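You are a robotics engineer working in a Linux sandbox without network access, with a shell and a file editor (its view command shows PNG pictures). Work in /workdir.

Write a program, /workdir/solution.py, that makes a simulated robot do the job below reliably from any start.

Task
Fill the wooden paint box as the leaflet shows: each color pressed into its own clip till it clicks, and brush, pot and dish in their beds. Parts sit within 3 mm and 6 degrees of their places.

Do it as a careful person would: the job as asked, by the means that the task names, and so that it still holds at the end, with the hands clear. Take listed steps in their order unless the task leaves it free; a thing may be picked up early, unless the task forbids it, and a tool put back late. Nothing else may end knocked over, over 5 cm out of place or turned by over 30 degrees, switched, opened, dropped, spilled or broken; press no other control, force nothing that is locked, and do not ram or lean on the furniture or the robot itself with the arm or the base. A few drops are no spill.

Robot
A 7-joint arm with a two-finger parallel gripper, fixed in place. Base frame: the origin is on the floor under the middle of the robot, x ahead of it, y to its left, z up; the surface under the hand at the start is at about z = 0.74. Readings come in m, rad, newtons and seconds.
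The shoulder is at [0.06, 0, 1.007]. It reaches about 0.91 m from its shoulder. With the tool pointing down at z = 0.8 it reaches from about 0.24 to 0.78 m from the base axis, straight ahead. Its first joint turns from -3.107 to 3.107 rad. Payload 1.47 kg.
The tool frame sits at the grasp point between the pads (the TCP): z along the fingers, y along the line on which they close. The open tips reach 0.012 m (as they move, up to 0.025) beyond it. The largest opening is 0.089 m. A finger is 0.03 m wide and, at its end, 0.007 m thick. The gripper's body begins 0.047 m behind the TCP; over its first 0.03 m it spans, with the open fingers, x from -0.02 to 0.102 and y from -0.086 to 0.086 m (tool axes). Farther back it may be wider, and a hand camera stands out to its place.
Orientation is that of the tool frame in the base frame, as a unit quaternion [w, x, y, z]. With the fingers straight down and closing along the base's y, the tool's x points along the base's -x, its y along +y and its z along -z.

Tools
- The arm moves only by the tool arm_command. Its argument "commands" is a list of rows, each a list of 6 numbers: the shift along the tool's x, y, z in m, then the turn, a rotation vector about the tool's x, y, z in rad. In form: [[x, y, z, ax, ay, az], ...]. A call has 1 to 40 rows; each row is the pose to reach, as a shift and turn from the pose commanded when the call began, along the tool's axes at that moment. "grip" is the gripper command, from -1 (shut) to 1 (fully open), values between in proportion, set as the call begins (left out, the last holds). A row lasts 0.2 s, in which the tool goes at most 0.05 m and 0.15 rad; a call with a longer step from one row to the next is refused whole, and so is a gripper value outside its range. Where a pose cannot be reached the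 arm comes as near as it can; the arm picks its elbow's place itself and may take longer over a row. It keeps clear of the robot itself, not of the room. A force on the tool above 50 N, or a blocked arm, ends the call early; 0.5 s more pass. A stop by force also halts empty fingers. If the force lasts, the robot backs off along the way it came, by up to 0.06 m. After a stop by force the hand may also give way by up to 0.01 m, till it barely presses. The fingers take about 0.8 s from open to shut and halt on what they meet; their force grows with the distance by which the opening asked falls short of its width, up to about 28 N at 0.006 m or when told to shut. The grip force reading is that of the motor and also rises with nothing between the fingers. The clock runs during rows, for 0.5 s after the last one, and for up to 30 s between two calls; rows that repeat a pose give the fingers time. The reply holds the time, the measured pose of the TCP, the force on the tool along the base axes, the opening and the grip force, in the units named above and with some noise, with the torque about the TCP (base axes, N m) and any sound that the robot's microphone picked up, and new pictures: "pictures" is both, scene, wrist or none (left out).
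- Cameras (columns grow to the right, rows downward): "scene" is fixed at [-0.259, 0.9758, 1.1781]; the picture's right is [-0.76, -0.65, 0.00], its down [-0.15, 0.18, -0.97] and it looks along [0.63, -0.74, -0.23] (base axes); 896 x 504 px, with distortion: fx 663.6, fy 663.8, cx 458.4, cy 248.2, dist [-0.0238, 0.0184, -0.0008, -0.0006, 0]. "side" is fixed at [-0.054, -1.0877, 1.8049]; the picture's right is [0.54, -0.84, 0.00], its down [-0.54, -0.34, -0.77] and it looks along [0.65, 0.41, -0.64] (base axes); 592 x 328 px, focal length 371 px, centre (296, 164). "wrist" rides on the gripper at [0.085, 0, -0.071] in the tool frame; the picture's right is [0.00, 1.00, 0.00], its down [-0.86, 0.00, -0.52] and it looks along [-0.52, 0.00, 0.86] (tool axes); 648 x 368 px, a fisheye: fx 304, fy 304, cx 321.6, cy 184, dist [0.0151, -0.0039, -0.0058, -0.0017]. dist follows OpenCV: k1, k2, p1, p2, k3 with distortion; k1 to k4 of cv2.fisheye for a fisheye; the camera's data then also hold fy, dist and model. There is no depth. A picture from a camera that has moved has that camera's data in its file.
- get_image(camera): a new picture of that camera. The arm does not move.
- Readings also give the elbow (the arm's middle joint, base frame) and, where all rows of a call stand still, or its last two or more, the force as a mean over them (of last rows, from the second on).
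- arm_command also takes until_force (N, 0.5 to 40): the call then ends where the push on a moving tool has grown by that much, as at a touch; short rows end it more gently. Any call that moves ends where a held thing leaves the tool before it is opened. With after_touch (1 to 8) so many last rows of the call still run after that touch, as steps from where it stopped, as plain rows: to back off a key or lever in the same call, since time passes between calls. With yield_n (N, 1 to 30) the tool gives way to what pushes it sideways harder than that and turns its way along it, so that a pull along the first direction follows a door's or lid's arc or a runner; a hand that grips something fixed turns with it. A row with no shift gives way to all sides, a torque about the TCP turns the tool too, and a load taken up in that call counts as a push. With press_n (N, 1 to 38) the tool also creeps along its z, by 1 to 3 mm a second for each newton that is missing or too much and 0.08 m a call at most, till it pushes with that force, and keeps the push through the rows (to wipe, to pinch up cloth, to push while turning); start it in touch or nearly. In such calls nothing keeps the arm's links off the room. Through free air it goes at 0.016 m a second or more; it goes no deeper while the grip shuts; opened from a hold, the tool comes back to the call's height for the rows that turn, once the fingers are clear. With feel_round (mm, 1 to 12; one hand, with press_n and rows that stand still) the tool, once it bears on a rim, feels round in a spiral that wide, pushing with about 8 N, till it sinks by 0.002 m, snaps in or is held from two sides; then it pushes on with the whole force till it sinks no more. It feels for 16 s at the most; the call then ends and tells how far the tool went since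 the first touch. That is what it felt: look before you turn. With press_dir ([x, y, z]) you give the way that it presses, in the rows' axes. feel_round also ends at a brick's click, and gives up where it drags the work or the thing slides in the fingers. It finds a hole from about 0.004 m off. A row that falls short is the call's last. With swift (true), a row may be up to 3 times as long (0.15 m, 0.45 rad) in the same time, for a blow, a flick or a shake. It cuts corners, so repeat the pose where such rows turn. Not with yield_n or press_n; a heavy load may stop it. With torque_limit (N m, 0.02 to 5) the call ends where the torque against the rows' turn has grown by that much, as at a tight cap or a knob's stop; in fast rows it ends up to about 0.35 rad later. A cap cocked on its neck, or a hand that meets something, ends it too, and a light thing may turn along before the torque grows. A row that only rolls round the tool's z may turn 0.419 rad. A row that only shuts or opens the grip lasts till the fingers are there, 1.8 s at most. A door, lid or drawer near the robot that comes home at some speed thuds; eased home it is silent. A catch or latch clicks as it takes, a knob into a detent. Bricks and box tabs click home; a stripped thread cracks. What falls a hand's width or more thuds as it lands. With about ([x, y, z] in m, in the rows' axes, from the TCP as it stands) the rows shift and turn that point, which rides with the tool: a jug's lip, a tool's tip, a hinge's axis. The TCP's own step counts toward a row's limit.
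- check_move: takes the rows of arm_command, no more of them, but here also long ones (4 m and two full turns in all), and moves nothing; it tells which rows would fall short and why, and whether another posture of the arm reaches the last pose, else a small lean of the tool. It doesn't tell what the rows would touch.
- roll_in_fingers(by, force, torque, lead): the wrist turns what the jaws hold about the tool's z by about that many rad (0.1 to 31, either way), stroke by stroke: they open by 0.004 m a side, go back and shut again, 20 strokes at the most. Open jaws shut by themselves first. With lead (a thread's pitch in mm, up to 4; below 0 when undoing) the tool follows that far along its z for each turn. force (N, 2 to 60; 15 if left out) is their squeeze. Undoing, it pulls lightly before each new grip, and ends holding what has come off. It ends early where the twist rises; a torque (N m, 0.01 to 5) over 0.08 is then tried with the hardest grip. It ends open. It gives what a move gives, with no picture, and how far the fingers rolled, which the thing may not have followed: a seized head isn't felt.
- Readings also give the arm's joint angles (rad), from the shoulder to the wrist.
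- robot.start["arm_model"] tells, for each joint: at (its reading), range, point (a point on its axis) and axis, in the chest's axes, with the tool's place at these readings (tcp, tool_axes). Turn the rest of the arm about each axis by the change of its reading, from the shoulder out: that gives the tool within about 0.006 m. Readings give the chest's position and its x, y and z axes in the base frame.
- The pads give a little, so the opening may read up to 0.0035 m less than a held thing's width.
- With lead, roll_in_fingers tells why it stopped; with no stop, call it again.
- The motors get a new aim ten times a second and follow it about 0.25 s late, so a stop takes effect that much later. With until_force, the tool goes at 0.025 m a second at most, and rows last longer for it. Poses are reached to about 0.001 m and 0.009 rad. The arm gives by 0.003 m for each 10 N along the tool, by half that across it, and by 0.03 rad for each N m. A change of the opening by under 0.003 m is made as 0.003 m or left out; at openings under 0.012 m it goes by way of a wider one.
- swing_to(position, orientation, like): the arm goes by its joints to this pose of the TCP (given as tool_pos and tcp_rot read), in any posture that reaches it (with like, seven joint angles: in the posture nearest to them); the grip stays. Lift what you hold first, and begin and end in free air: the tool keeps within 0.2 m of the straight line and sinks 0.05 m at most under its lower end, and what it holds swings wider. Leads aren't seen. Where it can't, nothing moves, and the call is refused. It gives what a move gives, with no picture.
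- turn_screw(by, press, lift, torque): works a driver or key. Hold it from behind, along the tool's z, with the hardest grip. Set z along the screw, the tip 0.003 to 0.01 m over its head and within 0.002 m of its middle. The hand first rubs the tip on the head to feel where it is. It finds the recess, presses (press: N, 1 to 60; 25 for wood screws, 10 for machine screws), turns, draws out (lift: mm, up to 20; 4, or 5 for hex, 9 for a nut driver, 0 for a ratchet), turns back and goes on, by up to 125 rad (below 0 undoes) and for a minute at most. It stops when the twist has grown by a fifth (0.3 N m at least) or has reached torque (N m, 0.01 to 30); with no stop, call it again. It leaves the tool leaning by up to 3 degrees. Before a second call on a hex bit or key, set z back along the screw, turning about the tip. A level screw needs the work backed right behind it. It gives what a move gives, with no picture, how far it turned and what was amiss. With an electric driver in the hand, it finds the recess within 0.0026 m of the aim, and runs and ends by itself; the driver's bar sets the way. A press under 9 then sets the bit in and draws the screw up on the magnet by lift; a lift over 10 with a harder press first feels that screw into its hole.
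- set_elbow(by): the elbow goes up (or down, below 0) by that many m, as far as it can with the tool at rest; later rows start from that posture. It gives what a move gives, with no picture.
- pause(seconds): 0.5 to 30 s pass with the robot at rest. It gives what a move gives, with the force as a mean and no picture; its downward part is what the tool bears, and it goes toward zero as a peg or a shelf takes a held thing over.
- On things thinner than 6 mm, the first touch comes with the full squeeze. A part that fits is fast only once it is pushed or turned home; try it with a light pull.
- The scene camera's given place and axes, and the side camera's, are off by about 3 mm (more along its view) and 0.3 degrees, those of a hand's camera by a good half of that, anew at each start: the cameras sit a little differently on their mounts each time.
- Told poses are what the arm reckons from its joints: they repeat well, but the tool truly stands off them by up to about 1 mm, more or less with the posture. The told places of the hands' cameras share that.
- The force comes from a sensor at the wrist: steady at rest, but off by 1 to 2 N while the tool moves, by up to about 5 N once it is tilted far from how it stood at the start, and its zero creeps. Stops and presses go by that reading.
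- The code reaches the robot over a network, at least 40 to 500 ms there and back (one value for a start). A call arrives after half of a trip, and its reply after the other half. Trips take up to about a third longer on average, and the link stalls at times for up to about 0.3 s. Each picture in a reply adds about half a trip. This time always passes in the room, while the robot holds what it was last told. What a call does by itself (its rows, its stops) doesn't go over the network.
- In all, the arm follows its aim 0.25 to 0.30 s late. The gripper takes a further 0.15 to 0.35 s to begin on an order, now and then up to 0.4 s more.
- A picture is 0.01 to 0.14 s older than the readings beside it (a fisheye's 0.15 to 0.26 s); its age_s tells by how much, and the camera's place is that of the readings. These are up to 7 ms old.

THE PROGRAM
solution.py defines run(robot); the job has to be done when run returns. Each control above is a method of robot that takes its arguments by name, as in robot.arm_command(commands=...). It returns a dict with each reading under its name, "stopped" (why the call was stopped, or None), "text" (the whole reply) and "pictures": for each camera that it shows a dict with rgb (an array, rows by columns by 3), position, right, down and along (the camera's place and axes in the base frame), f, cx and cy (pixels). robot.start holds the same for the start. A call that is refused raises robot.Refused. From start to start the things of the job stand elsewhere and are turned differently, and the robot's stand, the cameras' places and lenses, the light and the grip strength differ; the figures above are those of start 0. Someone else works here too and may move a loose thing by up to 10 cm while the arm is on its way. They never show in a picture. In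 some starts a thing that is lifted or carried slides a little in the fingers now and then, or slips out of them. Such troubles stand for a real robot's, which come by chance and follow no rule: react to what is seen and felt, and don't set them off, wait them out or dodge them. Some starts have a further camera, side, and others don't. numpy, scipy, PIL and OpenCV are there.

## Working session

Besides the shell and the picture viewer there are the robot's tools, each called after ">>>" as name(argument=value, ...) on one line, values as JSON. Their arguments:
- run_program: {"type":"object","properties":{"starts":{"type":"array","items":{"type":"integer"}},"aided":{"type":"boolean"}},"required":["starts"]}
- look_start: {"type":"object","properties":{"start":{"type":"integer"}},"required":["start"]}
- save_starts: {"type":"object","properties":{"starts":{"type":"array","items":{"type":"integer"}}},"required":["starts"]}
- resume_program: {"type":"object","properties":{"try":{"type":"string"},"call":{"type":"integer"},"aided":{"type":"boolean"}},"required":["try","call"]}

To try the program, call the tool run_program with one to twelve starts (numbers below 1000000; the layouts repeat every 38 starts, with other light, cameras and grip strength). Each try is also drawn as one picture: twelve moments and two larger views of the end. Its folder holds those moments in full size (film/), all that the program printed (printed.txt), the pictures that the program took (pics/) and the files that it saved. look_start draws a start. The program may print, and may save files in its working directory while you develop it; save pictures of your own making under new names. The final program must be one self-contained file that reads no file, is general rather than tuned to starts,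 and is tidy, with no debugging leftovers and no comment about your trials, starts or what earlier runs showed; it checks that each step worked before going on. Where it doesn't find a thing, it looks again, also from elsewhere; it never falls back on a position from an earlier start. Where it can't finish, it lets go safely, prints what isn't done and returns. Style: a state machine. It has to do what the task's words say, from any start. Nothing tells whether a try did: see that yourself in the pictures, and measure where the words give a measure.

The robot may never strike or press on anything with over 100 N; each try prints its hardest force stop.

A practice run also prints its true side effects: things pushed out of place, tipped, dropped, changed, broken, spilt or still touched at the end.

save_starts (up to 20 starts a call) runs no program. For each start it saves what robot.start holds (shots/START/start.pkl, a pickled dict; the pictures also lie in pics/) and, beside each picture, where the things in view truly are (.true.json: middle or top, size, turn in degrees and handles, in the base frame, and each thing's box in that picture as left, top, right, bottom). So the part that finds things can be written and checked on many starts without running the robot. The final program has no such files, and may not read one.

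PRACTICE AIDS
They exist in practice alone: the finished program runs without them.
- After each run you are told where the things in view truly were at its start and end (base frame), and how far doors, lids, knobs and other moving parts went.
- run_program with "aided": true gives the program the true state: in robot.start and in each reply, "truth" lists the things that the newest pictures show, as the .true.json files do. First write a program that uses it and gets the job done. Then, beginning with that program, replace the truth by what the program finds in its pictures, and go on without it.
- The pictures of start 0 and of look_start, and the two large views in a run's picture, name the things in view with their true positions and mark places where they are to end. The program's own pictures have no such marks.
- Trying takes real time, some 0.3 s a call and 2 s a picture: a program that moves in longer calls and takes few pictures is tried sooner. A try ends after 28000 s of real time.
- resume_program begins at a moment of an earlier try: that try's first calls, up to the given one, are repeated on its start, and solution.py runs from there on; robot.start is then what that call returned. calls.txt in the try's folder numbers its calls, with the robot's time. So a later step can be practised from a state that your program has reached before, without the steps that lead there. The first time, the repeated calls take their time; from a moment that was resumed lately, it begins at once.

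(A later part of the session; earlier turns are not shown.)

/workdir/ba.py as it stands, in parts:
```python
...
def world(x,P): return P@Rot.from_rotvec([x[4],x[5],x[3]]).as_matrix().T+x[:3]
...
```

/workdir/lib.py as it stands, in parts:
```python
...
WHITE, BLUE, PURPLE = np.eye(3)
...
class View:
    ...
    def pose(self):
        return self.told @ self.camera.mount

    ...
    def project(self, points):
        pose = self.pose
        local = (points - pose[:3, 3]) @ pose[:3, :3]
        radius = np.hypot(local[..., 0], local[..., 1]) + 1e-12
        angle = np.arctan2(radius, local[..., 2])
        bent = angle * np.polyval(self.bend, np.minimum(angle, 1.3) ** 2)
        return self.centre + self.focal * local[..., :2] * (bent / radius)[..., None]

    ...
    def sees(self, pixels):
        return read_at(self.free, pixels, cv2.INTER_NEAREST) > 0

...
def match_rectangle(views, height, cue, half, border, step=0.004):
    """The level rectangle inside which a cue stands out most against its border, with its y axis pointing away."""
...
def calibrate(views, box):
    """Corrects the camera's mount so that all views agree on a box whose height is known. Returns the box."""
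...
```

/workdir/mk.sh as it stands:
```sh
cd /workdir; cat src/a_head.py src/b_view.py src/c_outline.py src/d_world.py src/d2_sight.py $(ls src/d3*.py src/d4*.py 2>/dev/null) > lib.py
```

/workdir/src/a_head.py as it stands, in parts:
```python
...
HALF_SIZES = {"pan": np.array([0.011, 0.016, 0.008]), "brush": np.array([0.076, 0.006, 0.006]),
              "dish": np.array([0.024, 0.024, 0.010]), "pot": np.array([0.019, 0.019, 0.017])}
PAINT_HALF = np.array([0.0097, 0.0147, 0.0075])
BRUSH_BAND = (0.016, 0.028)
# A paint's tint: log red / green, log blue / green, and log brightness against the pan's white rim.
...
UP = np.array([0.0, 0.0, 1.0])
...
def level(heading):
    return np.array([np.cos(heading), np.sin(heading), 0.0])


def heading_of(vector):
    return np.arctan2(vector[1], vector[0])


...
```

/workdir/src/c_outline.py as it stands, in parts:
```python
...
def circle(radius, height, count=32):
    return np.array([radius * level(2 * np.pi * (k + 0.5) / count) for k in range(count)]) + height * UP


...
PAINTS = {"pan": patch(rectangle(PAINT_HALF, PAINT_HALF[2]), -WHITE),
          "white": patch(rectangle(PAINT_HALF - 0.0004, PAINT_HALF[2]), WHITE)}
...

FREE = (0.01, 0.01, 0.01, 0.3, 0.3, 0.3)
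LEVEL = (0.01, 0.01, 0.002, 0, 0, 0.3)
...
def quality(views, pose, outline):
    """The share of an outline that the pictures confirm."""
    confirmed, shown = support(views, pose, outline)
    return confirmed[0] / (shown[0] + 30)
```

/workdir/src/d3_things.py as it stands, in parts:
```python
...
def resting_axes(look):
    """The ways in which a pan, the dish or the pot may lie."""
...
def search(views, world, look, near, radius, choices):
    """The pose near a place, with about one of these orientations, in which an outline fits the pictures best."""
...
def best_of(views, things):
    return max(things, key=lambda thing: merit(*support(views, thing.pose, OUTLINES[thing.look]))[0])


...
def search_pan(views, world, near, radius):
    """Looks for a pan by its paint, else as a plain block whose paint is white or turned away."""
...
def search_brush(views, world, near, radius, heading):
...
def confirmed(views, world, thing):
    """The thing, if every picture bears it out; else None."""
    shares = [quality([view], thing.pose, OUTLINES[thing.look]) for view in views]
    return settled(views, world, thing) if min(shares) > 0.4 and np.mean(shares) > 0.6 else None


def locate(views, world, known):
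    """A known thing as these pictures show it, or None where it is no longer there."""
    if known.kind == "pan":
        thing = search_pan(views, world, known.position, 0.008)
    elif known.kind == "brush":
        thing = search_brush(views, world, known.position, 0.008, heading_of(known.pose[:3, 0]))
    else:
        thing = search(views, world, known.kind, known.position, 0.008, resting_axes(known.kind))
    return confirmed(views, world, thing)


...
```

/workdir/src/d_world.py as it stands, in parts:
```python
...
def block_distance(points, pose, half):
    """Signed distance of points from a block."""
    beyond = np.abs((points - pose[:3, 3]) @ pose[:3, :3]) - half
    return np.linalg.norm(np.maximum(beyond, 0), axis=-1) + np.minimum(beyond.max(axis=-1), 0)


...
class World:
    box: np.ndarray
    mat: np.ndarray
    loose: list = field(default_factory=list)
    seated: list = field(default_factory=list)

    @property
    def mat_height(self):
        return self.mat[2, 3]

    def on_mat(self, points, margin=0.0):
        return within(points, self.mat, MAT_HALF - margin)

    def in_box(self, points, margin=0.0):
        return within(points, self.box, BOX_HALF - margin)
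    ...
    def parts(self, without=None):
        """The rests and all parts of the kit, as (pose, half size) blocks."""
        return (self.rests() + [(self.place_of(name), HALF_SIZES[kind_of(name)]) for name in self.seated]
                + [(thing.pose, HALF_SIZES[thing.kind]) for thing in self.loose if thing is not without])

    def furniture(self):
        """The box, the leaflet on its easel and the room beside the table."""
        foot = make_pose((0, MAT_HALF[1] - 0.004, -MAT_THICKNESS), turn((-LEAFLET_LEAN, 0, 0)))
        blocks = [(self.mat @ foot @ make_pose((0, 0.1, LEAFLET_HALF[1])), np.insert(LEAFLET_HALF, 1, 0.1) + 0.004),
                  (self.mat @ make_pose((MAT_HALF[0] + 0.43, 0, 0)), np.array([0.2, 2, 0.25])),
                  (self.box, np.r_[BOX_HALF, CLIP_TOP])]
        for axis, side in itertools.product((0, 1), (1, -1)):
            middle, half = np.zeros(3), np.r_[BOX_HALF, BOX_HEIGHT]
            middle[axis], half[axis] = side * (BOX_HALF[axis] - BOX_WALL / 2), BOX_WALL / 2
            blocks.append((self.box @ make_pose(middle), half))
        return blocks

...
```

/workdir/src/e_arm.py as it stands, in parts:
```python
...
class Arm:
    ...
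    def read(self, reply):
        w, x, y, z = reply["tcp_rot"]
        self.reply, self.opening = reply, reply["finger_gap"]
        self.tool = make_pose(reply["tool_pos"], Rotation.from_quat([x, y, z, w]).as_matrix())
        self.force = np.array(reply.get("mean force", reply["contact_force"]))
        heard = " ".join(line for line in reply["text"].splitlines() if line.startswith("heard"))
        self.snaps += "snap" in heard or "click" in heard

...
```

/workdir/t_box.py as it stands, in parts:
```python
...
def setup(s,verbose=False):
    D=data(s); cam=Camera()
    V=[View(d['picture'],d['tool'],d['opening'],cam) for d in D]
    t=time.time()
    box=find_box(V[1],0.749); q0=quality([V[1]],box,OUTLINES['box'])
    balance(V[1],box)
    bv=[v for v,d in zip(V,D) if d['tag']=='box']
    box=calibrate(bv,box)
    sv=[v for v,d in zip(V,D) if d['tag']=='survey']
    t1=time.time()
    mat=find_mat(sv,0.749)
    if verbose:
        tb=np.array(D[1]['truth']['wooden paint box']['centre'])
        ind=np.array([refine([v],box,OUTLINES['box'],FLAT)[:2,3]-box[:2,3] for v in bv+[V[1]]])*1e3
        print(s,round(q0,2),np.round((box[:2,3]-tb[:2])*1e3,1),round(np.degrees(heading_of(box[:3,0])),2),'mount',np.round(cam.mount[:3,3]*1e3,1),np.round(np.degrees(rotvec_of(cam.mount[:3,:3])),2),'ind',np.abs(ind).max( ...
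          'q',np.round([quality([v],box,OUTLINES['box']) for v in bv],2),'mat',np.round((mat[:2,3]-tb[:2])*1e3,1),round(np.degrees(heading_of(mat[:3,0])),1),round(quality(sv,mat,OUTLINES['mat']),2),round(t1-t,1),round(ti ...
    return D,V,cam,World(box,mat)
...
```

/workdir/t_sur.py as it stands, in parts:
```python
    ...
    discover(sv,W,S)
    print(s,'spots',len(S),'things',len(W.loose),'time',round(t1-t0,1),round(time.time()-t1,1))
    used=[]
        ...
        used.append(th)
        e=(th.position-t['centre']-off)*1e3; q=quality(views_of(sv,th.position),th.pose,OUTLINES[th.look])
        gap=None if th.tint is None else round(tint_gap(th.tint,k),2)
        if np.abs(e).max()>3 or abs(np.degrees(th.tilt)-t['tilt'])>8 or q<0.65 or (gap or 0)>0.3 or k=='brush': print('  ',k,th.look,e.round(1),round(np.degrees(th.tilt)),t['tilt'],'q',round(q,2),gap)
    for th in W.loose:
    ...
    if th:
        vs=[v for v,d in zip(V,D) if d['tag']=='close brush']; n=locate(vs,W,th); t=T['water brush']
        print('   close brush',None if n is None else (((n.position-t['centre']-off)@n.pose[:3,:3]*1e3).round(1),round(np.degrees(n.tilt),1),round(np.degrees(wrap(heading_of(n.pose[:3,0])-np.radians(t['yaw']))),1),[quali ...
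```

```bash
cd /workdir && python - <<'E'
s=open('src/a_head.py').read()
s=s.replace('BRUSH_BAND = (0.016, 0.028)','BRUSH_BAND = (0.0195, 0.032)')
open('src/a_head.py','w').write(s)
s=open('src/c_outline.py').read()
s=s.replace('FREE = (0.01, 0.01, 0.01, 0.3, 0.3, 0.3)','FREE = (0.01, 0.01, 0.001, 0.1, 0.1, 0.3)')
open('src/c_outline.py','w').write(s)
s=open('src/d_world.py').read()
s=s.replace('''    seated: list = field(default_factory=list)
''','''    seated: list = field(default_factory=list)
    doubts: list = field(default_factory=list)
''')
open('src/d_world.py','w').write(s)
s=open('src/d3_things.py').read()
s=s[:s.index('def locate(')]+'''def recognise(views, world, place):
    """The pan, dish or pot that these pictures show near a place, or None."""
    options = [search_pan(views, world, place, 0.01)]
    if options[0].look == "white" or quality(views, options[0].pose, PAINTS["pan"]) < 0.75:
        options += [search(views, world, kind, place, 0.02, resting_axes(kind)) for kind in ("dish", "pot")]
    return confirmed(views, world, best_of(views, options))


def views_of(views, point, size=0.02):
    """The two views that show a place best."""
    showing = [view for view in views if view.sees(view.project(point + circle(size, 0, 8))).all()]
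    return sorted(showing, key=lambda view: np.linalg.norm(view.position - point))[:2]


def find_brush(views, world):
    """Finds the brush by its blue handle."""
    handle_half = np.array([(HALF_SIZES["brush"][0] + BRUSH_BAND[0]) / 2, 0.006])
    handle = match_rectangle(views, world.mat_height + 0.008, BLUE, handle_half, 0.01, 0.002)
    headings = heading_of(handle[:3, 0]) + np.array([0, np.pi])
    offset = HALF_SIZES["brush"][0] - handle_half[0]
    for view in views_of(views, handle[:3, 3], 0.03):
        ways = [search_brush([view], world, handle[:3, 3] + offset * level(heading), 0.012, heading) for heading in headings]
        brush = confirmed([view], world, best_of([view], ways))
        if brush:
            return brush
    return None


def discover(views, world, places):
    """Adds to the world what lies at those of these places that it does not yet explain."""
    for place in places:
        if not world.explains(place, 0.008):
            things = (recognise([view], world, place) for view in views_of(views, place))
            thing = next((thing for thing in things if thing and not world.explains(thing.position, 0.002)), None)
            if thing:
                world.loose.append(thing)
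            else:
                world.doubts.append(place)
'''
open('src/d3_things.py','w').write(s)
s=open('src/d_world.py').read()
s=s.replace('''    def furniture(self):''','''    def explains(self, point, margin):
        """Whether something known stands at this point of the table."""
        column = point + np.arange(-0.02, 0.02, 0.004)[:, None] * UP
        return any(block_distance(column, *part).min() < margin for part in self.parts())

    def furniture(self):''')
open('src/d_world.py','w').write(s)
s=open('t_sur.py').read()
s=s.replace('n=locate(vs,W,th)','n=confirmed(vs,W,search_brush(vs,W,th.position,0.01,heading_of(th.pose[:3,0])))').replace('views_of(sv,th.position)','views_of(sv,th.position)[:1]').replace(">3 or abs(np.degrees(th.tilt)-t['tilt'])>8 or q<0.65",">5 or abs(np.degrees(th.tilt)-t['tilt'])>30").replace("'things',len(W.loose)","'things',len(W.loose),'doubts',len(W.doubts)")
open('t_sur.py','w').write(s)
s=open('t_box.py').read()
s=s.replace('box=calibrate(bv,box)','box=calibrate(bv+[V[1]],box)')
open('t_box.py','w').write(s)
E
sh mk.sh; export OMP_NUM_THREADS=1 OPENBLAS_NUM_THREADS=1; python t_box.py | cut -c1-110; python t_sur.py 1 3 6 9 10 16 > v/o1 2>&1 & python t_sur.py 21 25 30 34 37 > v/o2 2>&1; wait; cat v/o1 v/o2 | sed 's/np.float64//g; s/array//g'
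```

```text
1 0.81 [-1.6 -1.6] -90.05 mount [ 0.2 -0.3 -3.1] [0.04 0.04 0.11] ind [0.24 0.06 0.09 0.12 0.12] q [0.96 0.92 
3 0.81 [-1.4 -0.9] -90.06 mount [ 0.1  1.2 -0.5] [-0.13  0.01  0.15] ind [0.07 0.24 0.04 0.1  0.12] q [0.95 0.
6 0.83 [ 0.5 -0.1] -89.77 mount [ 1.3  0.4 -1.5] [-0.01  0.29 -0.14] ind [0.12 0.08 0.1  0.15 0.07] q [0.93 0.
9 0.84 [-0.9 -0.4] -90.24 mount [ 0.3  0.5 -1.1] [-0.01  0.39  0.33] ind [0.26 0.13 0.07 0.35 0.22] q [0.96 0.
10 0.86 [ 0.8 -1.4] -89.77 mount [-1.   0.7 -1.9] [-0.12  0.21 -0.2 ] ind [0.06 0.05 0.04 0.01 0.21] q [0.92 0
16 0.73 [-2.   0.7] -90.01 mount [ 0.3 -0.4  3.9] [-0.02  0.13  0.05] ind [0.14 0.07 0.03 0.16 0.19] q [0.96 0
21 0.82 [ 0.9 -1.2] -89.92 mount [ 1.1 -2.4 -1.4] [-0.08  0.17  0.1 ] ind [0.21 0.04 0.06 0.11 0.12] q [0.94 0
25 0.8 [-2.2  0.9] -89.85 mount [-0.1  0.7 -4.1] [ 0.05  0.08 -0.05] ind [0.06 0.08 0.08 0.13 0.16] q [0.96 0.
30 0.72 [-0.5  2.2] -89.95 mount [0.6 0.2 2. ] [0.02 0.1  0.04] ind [0.18 0.25 0.16 0.02 0.1 ] q [0.93 0.89 0.
34 0.75 [ 1.5 -0.7] -89.6 mount [ 2.7  0.2 -3.6] [-0.07  0.1  -0.23] ind [0.49 0.08 0.12 0.05 0.48] q [0.95 0.
37 0.78 [1.7 0.9] -90.03 mount [-0.7 -1.1  0.1] [-0.05  0.17  0.08] ind [0.42 0.05 0.1  0.13 0.17] q [0.96 0.9
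1 spots 26 things 14 doubts 1 time 1.3 4.2
   white white [ 1.  -0.5  7.3] 26 0 q 0.87 0.18
   MISSING yellow 90
   red pan [ 1.9 -1.   8.9] 27 24 q 0.89 0.1
   pink pan [ 0.4 -0.1  0. ] 180 0 q 0.75 None
   purple pan [0.4 0.7 7.3] 19 0 q 0.89 0.15
   blue pan [-0.1  1.3  7.2] 12 0 q 0.91 0.1
   brown pan [ 0.5 -1.1 10.2] 22 21 q 0.79 0.19
   grey pan [-1.1 -0.  -6.8] 19 29 q 0.71 0.15
   brush brush [0.5 0.6 0. ] 0 0 q 0.93 None
   dish dish [2.  2.1 8.6] 33 0 q 0.91 None
   close brush (([-1.3, -0.2,  0. ]), (0.0), (0.2), [(0.95), (0.94)])
3 spots 33 things 15 doubts 0 time 1.2 4.3
   white white [ 1.4 -0.6  6.8] 11 0 q 0.91 0.1
   yellow pan [-0.2 -0.3  7.3] 26 0 q 0.76 0.12
   red pan [1.5 2.2 9.9] 25 21 q 0.82 0.08
   purple pan [-0.7  0.6  7.1] 19 0 q 0.9 0.15
   brown pan [-1.4 -0.8  5.9] 8 0 q 0.91 0.15
   black pan [ 0.3 -0.5  7.3] 23 0 q 0.9 0.11
   brush brush [ 0.5 -0.2  2.9] 5 0 q 0.92 None
   dish dish [4.6 0.5 9. ] 13 0 q 0.9 None
   close brush (([-0.8,  0.9,  0. ]), (0.0), (-0.6), [(0.92), (0.92)])
6 spots 30 things 14 doubts 1 time 1.2 6.1
   MISSING orange 90
   red pan [ 0.9 -0.3  7.2] 20 0 q 0.9 0.14
   pink white [ 144.1 -237.8    3. ] 90 0 q 0.76 None
   purple pan [-0.4  0.2  5.9] 20 0 q 0.89 0.13
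   blue pan [-0.6  0.1  5.8] 18 0 q 0.9 0.07
   grey pan [0.4 0.6 5.7] 3 0 q 0.86 0.04
   black pan [-0.7 -1.7  6. ] 16 0 q 0.88 0.07
   brush brush [0.4 0.9 7. ] 6 0 q 0.92 None
   dish dish [-1.5 -2.6  8.7] 27 0 q 0.91 None
   close brush (([0.8, 0.7, 0. ]), (0.0), (-0.1), [(0.94), (0.93)])
9 spots 28 things 15 doubts 0 time 1.2 3.8
   yellow pan [1.3 0.8 6. ] 10 0 q 0.89 0.12
   red pan [0.8 1.4 7.3] 23 0 q 0.9 0.03
   teal pan [344.9 303.7  12.2] 157 90 q 0.65 None
   grey white [ 2.9 -0.2  6.2] 26 0 q 0.76 0.08
   brush brush [0.6 0.8 3.4] 2 0 q 0.92 None
   dish dish [2.1 1.8 9. ] 20 0 q 0.92 None
   MISSING pot 0
   EXTRA pan [ 0.193 -0.202  0.002] 90 None 0.74
   close brush (([0.3, 0.2, 0. ]), (0.0), (-0.1), [(0.95), (0.91)])
10 spots 29 things 15 doubts 0 time 1.1 3.8
   yellow pan [0.1 0.6 7.2] 14 0 q 0.9 0.2
   orange pan [0.4 0.3 7.2] 19 0 q 0.9 0.15
   red pan [ 0.9 -0.5  7.2] 16 0 q 0.91 0.15
   purple pan [-0.3  0.9  7. ] 15 0 q 0.91 0.18
   grey pan [ 1.2 -0.4  5.6] 10 0 q 0.88 0.04
   brush brush [ 0.   1.1 15.1] 12 0 q 0.92 None
   dish dish [0.7 3.3 8.7] 25 0 q 0.92 None
   close brush (([-2.2, -0.8,  0. ]), (0.0), (0.7), [(0.7), (0.88)])
16 spots 29 things 15 doubts 0 time 1.2 3.4
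   yellow pan [-0.3  0.2  7.2] 13 0 q 0.91 0.12
   red pan [0.2 0.5 5.8] 11 0 q 0.91 0.13
   black pan [ 0.4 -0.3  6.9] 24 0 q 0.91 0.13
   brush brush [ 0.2 -1.   0. ] 0 0 q 0.93 None
   close brush (([-0.1, -0.8,  0. ]), (0.0), (0.2), [(0.94), (0.93)])
21 spots 28 things 15 doubts 1 time 1.3 4.8
   orange pan [0.5 0.4 7.3] 11 0 q 0.9 0.08
   red pan [ 0.1 -1.5  7.4] 21 0 q 0.84 0.18
   pink white [3.1 1.6 7.2] 16 0 q 0.77 0.1
   blue pan [-0.4  1.   7.4] 16 0 q 0.9 0.06
   teal pan [10.2 -7.5 15.1] 29 0 q 0.0 0.12
   brown pan [0.5 0.  7.8] 28 27 q 0.79 0.07
   black pan [-0.2 -0.3  7.7] 21 0 q 0.87 0.08
   brush brush [-0.1  1.2 -0.5] 3 0 q 0.88 None
   close brush (([ 0.1,  0.2, -0.3]), (0.5), (-0.1), [(0.93), (0.92)])
25 spots 32 things 16 doubts 2 time 1.2 8.1
   yellow pan [1.9 1.6 7.4] 12 0 q 0.83 0.03
   red pan [ 0.9 -1.2  7.2] 17 0 q 0.85 0.05
   blue pan [ 0.2 -0.2  7.2] 19 0 q 0.9 0.02
   brown pan [-0.1  0.5  7.1] 19 0 q 0.9 0.13
   black white [1.7 0.7 3.9] 36 0 q 0.68 0.12
   brush brush [-0.6  0.5 -0.3] 3 0 q 0.58 None
   dish dish [-2.   0.4  8.9] 18 0 q 0.91 None
   EXTRA pan [-0.266 -0.172  0.002] 85 None 0.58
   close brush (([ 0.5, -0. ,  0. ]), (0.0), (-0.3), [(0.94), (0.91)])
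30 spots 31 things 16 doubts 0 time 1.4 6.5
   white white [357.7 189.5  15.1] 11 0 q 0.63 0.04
   yellow pan [-0.6 -0.6  6.1] 18 0 q 0.85 0.17
   purple pan [0.5 1.1 7.2] 11 0 q 0.91 0.18
   green pan [1.  0.2 6. ] 14 0 q 0.9 0.11
   brown pan [ 2.1 -2.5  7.3] 15 0 q 0.77 0.03
   black pan [ 0.5 -0.5  7.3] 24 0 q 0.89 0.19
   brush brush [-1.   0.5  2.7] 3 0 q 0.93 None
   MISSING pot 0
   EXTRA white [ 0.065 -0.227  0.005] 23 [ 0.00967503 -0.01538992  0.27016415] 0.89
   EXTRA white [-0.134 -0.117  0.025] 4 [0.48396969 0.23229313 0.15641967] 0.1
   close brush (([ 0., -0.,  0.]), (0.0), (0.3), [(0.93), (0.92)])
34 spots 30 things 15 doubts 1 time 1.2 5.6
   orange pan [298.1  66.7   6. ] 180 90 q 0.66 None
   red pan [-1.9 -0.7  8.4] 91 90 q 0.71 None
   purple pan [0.5 1.6 7.3] 22 0 q 0.91 0.13
   green pan [ 0.6 -0.4  7. ] 17 0 q 0.87 0.05
   brown pan [ 1.4 -1.3  5.9] 22 0 q 0.89 0.18
   grey pan [-0.9  0.2  6.9] 18 0 q 0.85 0.03
   black pan [1.1 0.6 5.8] 20 0 q 0.9 0.19
   brush brush [2.1 0.4 2.5] 5 4 q 0.93 None
   dish dish [ 3.2 -0.6  9. ] 18 0 q 0.91 None
   MISSING pot 0
   EXTRA white [ 0.138 -0.199  0.002] 90 None 0.76
   close brush (([-0.8,  0.1, -0.3]), (3.9), (0.6), [(0.89), (0.94)])
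37 spots 27 things 15 doubts 1 time 1.0 4.8
   white white [ 123.3 -121.2   -9. ] 0 0 q 0.71 0.02
   yellow pan [0.9 0.9 6. ] 12 0 q 0.9 0.24
   red pan [1.1 0.2 7.3] 26 0 q 0.82 0.23
   MISSING teal 90
   black pan [-1.7 -0.   7.1] 7 0 q 0.86 0.18
   brush brush [1.  0.4 2.7] 3 0 q 0.92 None
   dish dish [ 2.9  1.5 14. ] 90 0 q 0.73 None
   EXTRA white [ 0.293 -0.162  0.015] 16 [ 0.00784349 -0.00745249  0.26277314] 0.9
   close brush (([0.1, 0.5, 0. ]), (0.0), (0.2), [(0.93), (0.91)])
```

```bash
cd /workdir; ls; cat mk.sh; wc -l src/*; cat src/a_head.py
```

```text
ba.py
base.py
cam.py
dev_collect.py
dev_lag.py
dv.py
lib.py
m.py
mk.sh
pics
runs
shots
solution.py
src
start0
t_box.py
t_dbg.py
t_fit.py
t_geo.py
t_sur.py
tab.py
truth.py
v
cd /workdir; cat src/a_head.py src/b_view.py src/c_outline.py src/d_world.py src/d2_sight.py $(ls src/d3*.py src/d4*.py 2>/dev/null) > lib.py
  188 src/a_head.py
   87 src/b_view.py
  142 src/c_outline.py
   56 src/d2_sight.py
  168 src/d3_things.py
  182 src/d_world.py
   84 src/e_arm.py
  907 total
"""Fill the watercolor box as its leaflet shows, using the wrist camera, touch and hearing."""
import itertools
from dataclasses import dataclass, field

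import cv2
import numpy as np
from scipy.optimize import linear_sum_assignment
from scipy.spatial.transform import Rotation

# The kit, in metres. The box frame has its origin under the middle of the box,
# x along the box toward the ring beds, y toward the leaflet and z up.
FAR_ROW = ("white", "yellow", "orange", "red", "pink", "purple")
NEAR_ROW = ("blue", "teal", "green", "brown", "grey", "black")
COLORS = FAR_ROW + NEAR_ROW
LEAFLET_ORDER = COLORS + ("brush", "dish", "pot")
PLACES = {name: (-0.096 + 0.025 * (i % 6), 0.029 if i < 6 else -0.029) for i, name in enumerate(COLORS)}
PLACES.update(brush=(-0.0315, 0.0), dish=(0.080, -0.029), pot=(0.080, 0.030))
HALF_SIZES = {"pan": np.array([0.011, 0.016, 0.008]), "brush": np.array([0.076, 0.006, 0.006]),
              "dish": np.array([0.024, 0.024, 0.010]), "pot": np.array([0.019, 0.019, 0.017])}
PAINT_HALF = np.array([0.0097, 0.0147, 0.0075])
BRUSH_BAND = (0.0195, 0.032)
# A paint's tint: log red / green, log blue / green, and log brightness against the pan's white rim.
TINTS = {"white": (0, 0, 0.17), "yellow": (0.15, -1.6, -0.1), "orange": (0.55, -1.0, -0.2), "red": (1.4, -0.1, -0.55),
         "pink": (0.5, 0.25, 0), "purple": (0.6, 0.95, -0.4), "blue": (-0.7, 0.65, -0.4), "teal": (-1.3, 0, -0.4),
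         "green": (-0.85, -0.65, -0.5), "brown": (0.45, -0.5, -0.75), "grey": (0, 0.05, -0.2), "black": (0, 0.05, -1.3)}
BOX_HALF = np.array([0.123, 0.070])
BOX_HEIGHT, BOX_WALL, BOX_FLOOR, CLIP_TOP = 0.020, 0.008, 0.012, 0.017
MAT_HALF, MAT_THICKNESS, MAT_FROM_BOX = np.array([0.38, 0.18]), 0.009, 0.075
REST_PLACES, REST_HALF = ((-0.280, 0.045), (-0.180, 0.045)), np.array([0.005, 0.020, 0.008])
LEAFLET_HALF, LEAFLET_LEAN = np.array([0.21, 0.15]), np.radians(31)
ROUGH_TABLE_HEIGHT = 0.74

# The robot.
SHOULDER = np.array([0.06, 0.0, 1.007])
WRIST_BACK, WRIST_SIDE, WRIST_REACH = 0.247, 0.076, (0.2, 0.640)
CAMERA_PLACE, CAMERA_AXIS = np.array([0.085, 0.0, -0.071]), np.array([-0.52, 0.0, 0.854])
FULL_OPENING = 0.089
MAX_TWIST = np.radians(155)
UP = np.array([0.0, 0.0, 1.0])


# ---------------------------------------------------------------- poses

def unit(vector):
    return vector / (np.linalg.norm(vector, axis=-1, keepdims=True) + 1e-12)


def wrap(angle):
    return (angle + np.pi) % (2 * np.pi) - np.pi


def turn(rotvec):
    return Rotation.from_rotvec(np.array(rotvec, float)).as_matrix()


def rotvec_of(axes):
    return Rotation.from_matrix(np.array(axes)).as_rotvec()


def make_pose(position=(0, 0, 0), axes=np.eye(3)):
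    """A 4 x 4 pose, or a stack of them."""
    position, axes = np.asarray(position, float), np.asarray(axes, float)
    pose = np.zeros(np.broadcast_shapes(position.shape[:-1], axes.shape[:-2]) + (4, 4))
    pose[..., :3, :3], pose[..., :3, 3], pose[..., 3, 3] = axes, position, 1
    return pose


def apply(pose, points):
    return points @ np.swapaxes(pose[..., :3, :3], -1, -2) + pose[..., None, :3, 3]


def shifted(pose, shift):
    return make_pose(pose[..., :3, 3] + shift, pose[..., :3, :3])


def turned_about(pose, point, rotvec):
    spin = turn(rotvec)
    return make_pose(point + spin @ (pose[:3, 3] - point), spin @ pose[:3, :3])


def level(heading):
    return np.array([np.cos(heading), np.sin(heading), 0.0])


def heading_of(vector):
    return np.arctan2(vector[1], vector[0])


def azimuth(point):
    return heading_of(point - SHOULDER)


def angle_between(a, b):
    return np.arccos(np.clip(np.sum(unit(a) * unit(b), axis=-1), -1, 1))


def swing(start, end):
    """The shortest turn, as a rotation vector, from one direction to another."""
    return unit(np.cross(start, end)) * angle_between(start, end)


def pointing_down(heading):
    """Tool axes with the fingers down and the camera standing out toward this heading."""
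    return np.column_stack([level(heading), level(heading - np.pi / 2), -UP])


def lean_and_twist(tool):
    """The tool's lean from straight down, and the camera's heading off the outward direction."""
    lean = swing(-UP, tool[:3, 2])
    return lean, wrap(heading_of(turn(-lean) @ tool[:3, 0]) - azimuth(tool[:3, 3]))


def twist_allowed(tool):
    return abs(lean_and_twist(tool)[1]) < MAX_TWIST


def tip_reach(opening):
    """How far the finger tips stand out beyond the TCP; their linkage swings as they close."""
    return np.sqrt(0.055 ** 2 - (opening / 2 - 0.009) ** 2) - 0.0295


def block_points(low, high, spacing):
    """Points on the surface of an upright block."""
    ticks = [np.linspace(a, b, max(2, int(np.ceil(abs(b - a) / spacing)) + 1)) for a, b in zip(low, high)]
    grid = np.array(list(itertools.product(*ticks)))
    return grid[(np.isclose(grid, low) | np.isclose(grid, high)).any(axis=1)]


def finger_blocks(opening):
    """Tip, shank and linkage of both fingers, as (low, high) corners in the tool frame."""
    pad, tip = opening / 2, tip_reach(opening)
    parts = [((-0.015, pad, tip - 0.018), (0.015, pad + 0.007, tip)),
             ((-0.015, pad, tip - 0.040), (0.015, pad + 0.012, tip - 0.018)),
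             ((-0.017, pad - 0.003, tip - 0.058), (0.017, pad + 0.024, tip - 0.040)),
             ((-0.020, pad - 0.003, tip - 0.090), (0.020, pad + 0.042, tip - 0.055))]
    return [(np.array(low) * (1, side, 1), np.array(high) * (1, side, 1)) for side in (1, -1) for low, high in parts]


def fingertip_points(opening):
    blocks = finger_blocks(opening)
    return np.vstack([block_points(*blocks[i], 0.0075) for i in (0, 1, 4, 5)])


def hand_points(opening):
    """Points on the linkage, palm, camera and wrist."""
    blocks = finger_blocks(opening)
    return np.vstack([block_points(*blocks[i], 0.025) for i in (2, 3, 6, 7)]
                     + [block_points((0.04, -0.025, -0.11), (0.102, 0.025, -0.047), 0.025),
                        block_points((-0.04, -0.055, -0.16), (0.04, 0.055, -0.07), 0.045),
                        block_points((-0.05, -0.05, -0.30), (0.05, 0.05, -0.16), 0.05)])


def wrist_centre(tools):
    along = tools[..., :3, 2]
    bend = tools[..., :3, 3] - WRIST_BACK * along
    inward = SHOULDER - bend
    return bend + WRIST_SIDE * unit(inward - np.sum(inward * along, -1, keepdims=True) * along)


def reachable(tools):
    wrist = wrist_centre(tools) - SHOULDER
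    stretch = np.linalg.norm(wrist, axis=-1)
    outward = unit((tools[..., :3, 3] - SHOULDER) * (1, 1, 0))
    return (stretch > WRIST_REACH[0]) & (stretch < WRIST_REACH[1]) & (np.sum(wrist * outward, -1) > 0.1)


def line_between(start, goal, step=0.045, spin=0.13):
    """Tool poses from start to goal that never twist the wrist through its stop."""
    (lean_a, twist_a), (lean_b, twist_b) = lean_and_twist(start), lean_and_twist(goal)
    a, b = start[:3, 3], goal[:3, 3]
    nearest = min(np.hypot(*(a - SHOULDER)[:2]), np.hypot(*(b - SHOULDER)[:2]), 0.3)
    heading_a = azimuth(a) + twist_a
    heading_b = azimuth(b) + twist_b

    def at(share):
        offset = a + share * (b - a) - SHOULDER
        offset[:2] *= max(1.0, nearest / np.hypot(*offset[:2]))
        lean = turn(lean_a + share * (lean_b - lean_a))
        return make_pose(SHOULDER + offset, lean @ pointing_down(heading_a + share * (heading_b - heading_a)))

    angle = np.hypot(heading_b - heading_a, np.linalg.norm(lean_b - lean_a))
    length = np.linalg.norm(np.diff([at(s)[:3, 3] for s in np.linspace(0, 1, 9)], axis=0), axis=1).max() * 8
    count = int(max(1, np.ceil(length / step), np.ceil(angle * 1.1 / spin)))
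    return [at(k / count) for k in range(1, count + 1)]


class Setback(Exception):
    """A step did not work; the state machine decides how to go on."""
```

```bash
cd /workdir; cat src/b_view.py src/c_outline.py
```

```text
# ---------------------------------------------------------------- the wrist camera

WHITE, BLUE, PURPLE = np.eye(3)


@dataclass
class Camera:
    """What has been learned about the wrist camera: how it sits on its mount, and its color cast."""
    mount: np.ndarray = field(default_factory=lambda: np.eye(4))
    gains: np.ndarray = field(default_factory=lambda: np.ones(3, np.float32))


class View:
    """A wrist picture with its fisheye model, the tool's pose and a mask of what the fingers leave free."""

    def __init__(self, picture, tool, opening, camera):
        self.tool, self.camera = tool, camera
        self.focal = np.array([picture["f"], picture.get("fy", picture["f"])])
        self.centre = np.array([picture["cx"], picture["cy"]])
        self.bend = np.r_[picture["dist"][::-1], 1]
        told_axes = Rotation.from_matrix(np.column_stack([picture[k] for k in ("right", "down", "along")]))
        self.told = make_pose(picture["position"], told_axes.as_matrix())
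        self.image = cv2.GaussianBlur(picture["rgb"].astype(np.float32), (0, 0), 0.7)
        self.free = self.free_pixels(opening)

    @property
    def pose(self):
        return self.told @ self.camera.mount

    @property
    def position(self):
        return self.pose[:3, 3]

    def project(self, points):
        pose = self.pose
        local = (points - pose[:3, 3]) @ pose[:3, :3]
        radius = np.hypot(local[..., 0], local[..., 1]) + 1e-12
        angle = np.arctan2(radius, local[..., 2])
        bent = angle * np.polyval(self.bend, np.minimum(angle, 1.3) ** 2)
        return self.centre + self.focal * local[..., :2] * (bent / radius)[..., None]

    def free_pixels(self, opening):
        rows, columns = np.indices(self.image.shape[:2])
        free = (np.hypot(columns - self.centre[0], rows - self.centre[1]) < 1.02 * self.focal[0]).astype(np.uint8)
        free[:2] = free[-2:] = free[:, :2] = free[:, -2:] = 0
        for low, high in finger_blocks(opening):
            outline = self.project(apply(self.tool, block_points(low, high, 0.02)))
            cv2.fillConvexPoly(free, cv2.convexHull(outline.round().astype(np.int32)), 0)
        return cv2.erode(free, np.ones((3, 3), np.uint8))

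    def sees(self, pixels):
        return read_at(self.free, pixels, cv2.INTER_NEAREST) > 0

    def colors(self, pixels):
        return read_at(self.image, pixels) * self.camera.gains

    def trace(self, pose, outline):
        """The samples of an outline that face the camera, their pixels, and their normals, as long as they look."""
        eye = (self.position - pose[:3, 3]) @ pose[:3, :3] - outline[:, 0]
        own, beyond = np.sum(outline[:, 2:4] * eye[:, None], axis=-1).T
        better_lit = (outline[:, 4] @ WHITE > 0) & ((outline[:, 2] - outline[:, 3]) @ pose[2, :3] > 0.45)
        samples = outline[(own > 0) & ((beyond <= 0) | better_lit)]
        pixels = self.project(apply(pose, samples[:, 0]))
        steps = self.project(apply(pose, samples[:, 0] + samples[:, 1])) - pixels
        return samples, pixels, steps[:, ::-1] * (1, -1)

    def steps_across(self, pixels, normals, cues, width=1.2):
        """How much each cue rises across these pixels, and how bright it is there."""
        ahead, behind = (self.colors(pixels + side * width * unit(normals)) for side in (1, -1))
        return np.sum((cues_of(ahead) - cues_of(behind)) * cues, axis=-1), (ahead + behind) @ np.full(3, 1 / 6) + 20


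def cues_of(colors):
    """How white, how blue and how purple these colors are."""
    red, green, blue = np.moveaxis(colors, -1, 0)
    return np.stack([np.minimum(np.minimum(red, green), blue), blue - red, blue - green], axis=-1)


def read_at(image, pixels, method=cv2.INTER_LINEAR):
    """The image's values at any array of (column, row) places; zero outside it."""
    flat = pixels.reshape(-1, 2)
    padded = np.zeros((len(flat) // 256 + 1, 256, 2), np.float32)
    padded.reshape(-1, 2)[:len(flat)] = flat
    values = cv2.remap(image, padded, None, method).reshape((-1,) + image.shape[2:])
    return values[:len(flat)].reshape(pixels.shape[:-1] + image.shape[2:])


# ---------------------------------------------------------------- outlines, and fitting them to pictures
# An outline is an array of samples: point, step along the edge, normal of the edge's own face, normal of the
# face beyond it, and the cue that is stronger on the own face. A sample shows where only its own face is seen.

def edge(start, end, own, beyond, cue, spacing=0.004):
    count = max(1, round(np.linalg.norm(end - start) / spacing))
    points = start + (np.arange(count)[:, None] + 0.5) / count * (end - start)
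    return np.stack(np.broadcast_arrays(points, (end - start) / count, own, beyond, cue), axis=1)


def rectangle(half, height):
    return np.array([[x * half[0], y * half[1], height] for x, y in ((1, 1), (-1, 1), (-1, -1), (1, -1))])


def circle(radius, height, count=32):
    return np.array([radius * level(2 * np.pi * (k + 0.5) / count) for k in range(count)]) + height * UP


def sides(corners):
    """Start, end and outward normal of each side of a level polygon."""
    ends = np.roll(corners, -1, axis=0)
    return list(zip(corners, ends, unit(np.cross(ends - corners, UP))))


def patch(corners, cue, spacing=0.004):
    """The border of a region on a top face."""
    return np.vstack([edge(a, b, UP, -UP, cue, spacing) for a, b, _ in sides(corners)])


def prism(corners, depth, cue):
    """The silhouette of a solid that reaches down from this top face."""
    walls, down, edges = sides(corners), -depth * UP, []
    for (_, _, before), (a, b, wall) in zip(walls[-1:] + walls, walls):
        for start, end, left, right in ((a, b, UP, wall), (a + down, b + down, wall, -UP), (a + down, a, before, wall)):
            edges += [edge(start, end, left, right, cue), edge(end, start, right, left, cue)]
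    return np.vstack(edges)


def rim(radius, height, width):
    return np.vstack([patch(circle(radius, height), WHITE), patch(circle(radius - width, height), -WHITE)])


def brush_outline():
    length, radius = HALF_SIZES["brush"][0], 0.0062
    body = prism(circle(radius, length, 16), 2 * length, WHITE)
    body[body[:, 0, 2] < BRUSH_BAND[1], 4] = -WHITE
    body[body[:, 0, 2] < BRUSH_BAND[0], 4] = BLUE
    band = [edge(a, b, wall, -wall, cue) for place, cue in zip(BRUSH_BAND, (-BLUE, WHITE))
            for a, b, wall in sides(circle(radius, place, 16))]
    outline = np.vstack([body] + band)
    outline[:, :4] = outline[:, :4] @ turn((0, np.pi / 2, 0)).T
    return outline


def box_outline():
    inner, rounded_top = BOX_HALF - BOX_WALL, BOX_HEIGHT - 0.0013
    return np.vstack([edge(a, b, UP, out, -WHITE) for a, b, out in sides(rectangle(BOX_HALF, rounded_top))]
                     + [edge(b, a, UP, -out, -WHITE) for a, b, out in sides(rectangle(inner, rounded_top))]
                     + [edge(b, a, -out, out, -WHITE) for a, b, out in sides(rectangle(inner, BOX_FLOOR))])


PAINTS = {"pan": patch(rectangle(PAINT_HALF, PAINT_HALF[2]), -WHITE),
          "white": patch(rectangle(PAINT_HALF - 0.0004, PAINT_HALF[2]), WHITE)}
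OUTLINES = {"blank": prism(rectangle(HALF_SIZES["pan"], 0.008), 0.016, WHITE), "brush": brush_outline(),
            "dish": rim(0.024, 0.010, 0.003), "pot": rim(0.019, 0.0165, 0.0026),
            "box": box_outline(), "mat": patch(rectangle(MAT_HALF, 0), PURPLE, 0.015)}
OUTLINES.update({look: np.vstack([OUTLINES["blank"], paint]) for look, paint in PAINTS.items()})


def support(views, pose, outline, shifts=np.zeros((1, 3)), slack=0.6):
    """For each shift of the pose: the length of outline that the pictures confirm, and the length in view (pixels)."""
    confirmed, shown = np.zeros((2, len(shifts)))
    for view in views:
        samples, pixels, normals = view.trace(pose, outline)
        pixels = pixels + (view.project(pose[:3, 3] + shifts) - view.project(pose[:3, 3]))[:, None]
        tried = pixels + np.array([-slack, slack])[:, None, None, None] * unit(normals)
        rise, brightness = view.steps_across(tried, normals, samples[:, 4], 1.2)
        lengths = view.sees(pixels) * np.linalg.norm(normals, axis=1)
        confirmed += np.sum(lengths * np.tanh(np.maximum(rise / brightness, 0).max(axis=0) / 0.12), axis=1)
        shown += lengths.sum(axis=1)
    return confirmed, shown


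def merit(confirmed, shown):
    return confirmed - 0.45 * shown


def edge_offsets(view, samples, pixels, normals, reach):
    """How far along its normal the picture's edge lies from each sample, and how much that is to be trusted."""
    ticks = np.arange(-reach - 0.5, reach + 0.6, 0.5)
    across = unit(normals)
    lines = pixels + ticks[:, None, None] * across
    strips = lines + np.array([-0.3, 0, 0.3])[:, None, None, None] * normals[:, ::-1] * (1, -1)
    rise, brightness = (value.mean(axis=0) for value in view.steps_across(strips, normals, samples[:, 4], 0.75))
    peaks = (rise[1:-1] >= rise[:-2]) & (rise[1:-1] > rise[2:])
    best = 1 + np.argmax(peaks * rise[1:-1] / (1 + (ticks[1:-1, None] / reach) ** 2), axis=0)
    each = np.arange(len(pixels))
    before, top, after = (rise[best + k, each] for k in (-1, 0, 1))
    offsets = ticks[best] + 0.25 * np.clip((after - before) / np.maximum(2 * top - before - after, 1e-6), -1, 1)
    trust = np.tanh(np.maximum(top, 0) / brightness[best, each] / 0.08) ** 2 * peaks[best - 1, each]
    return offsets, trust * view.sees(lines[best, each]) * view.sees(pixels)


def adjust(place, spreads, views, outline, reaches):
    """Finds the values, each within about its spread of zero, for which place(values, view) fits the pictures."""
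    spreads = np.asarray(spreads, float)
    values, nudges = np.zeros(len(spreads)), np.eye(len(spreads)) * 0.01
    for reach in reaches:
        found = []
        for view in views:
            samples, pixels, normals = view.trace(place(values * spreads, view), outline)
            poses = np.array([place((values + nudge) * spreads, view) for nudge in nudges])
            slopes = np.sum((view.project(apply(poses, samples[:, 0])) - pixels) * unit(normals), axis=-1).T / 0.01
            found.append((slopes, *edge_offsets(view, samples, pixels, normals, reach)))
        slopes, offsets, trust = (np.concatenate(part) for part in zip(*found))
        step = np.zeros(len(spreads))
        for tolerance in np.geomspace(reach, 0.25 * reach, 6):
            weighted = slopes.T * trust / (1 + ((offsets - slopes @ step) / tolerance) ** 2)
            step = np.linalg.solve(weighted @ slopes + np.eye(len(spreads)), weighted @ offsets - values)
        values += step
    return values * spreads


def nudged(pose, values):
    return make_pose(pose[:3, 3] + values[:3], turn(values[3:6]) @ pose[:3, :3])


FREE = (0.01, 0.01, 0.001, 0.1, 0.1, 0.3)
LEVEL = (0.01, 0.01, 0.002, 0, 0, 0.3)
FLAT = (0.01, 0.01, 0, 0, 0, 0.3)


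def refine(views, pose, outline, spreads, reaches=(4, 3, 2, 2)):
    return nudged(pose, adjust(lambda values, view: nudged(pose, values), spreads, views, outline, reaches))


def quality(views, pose, outline):
    """The share of an outline that the pictures confirm."""
    confirmed, shown = support(views, pose, outline)
    return confirmed[0] / (shown[0] + 30)
```

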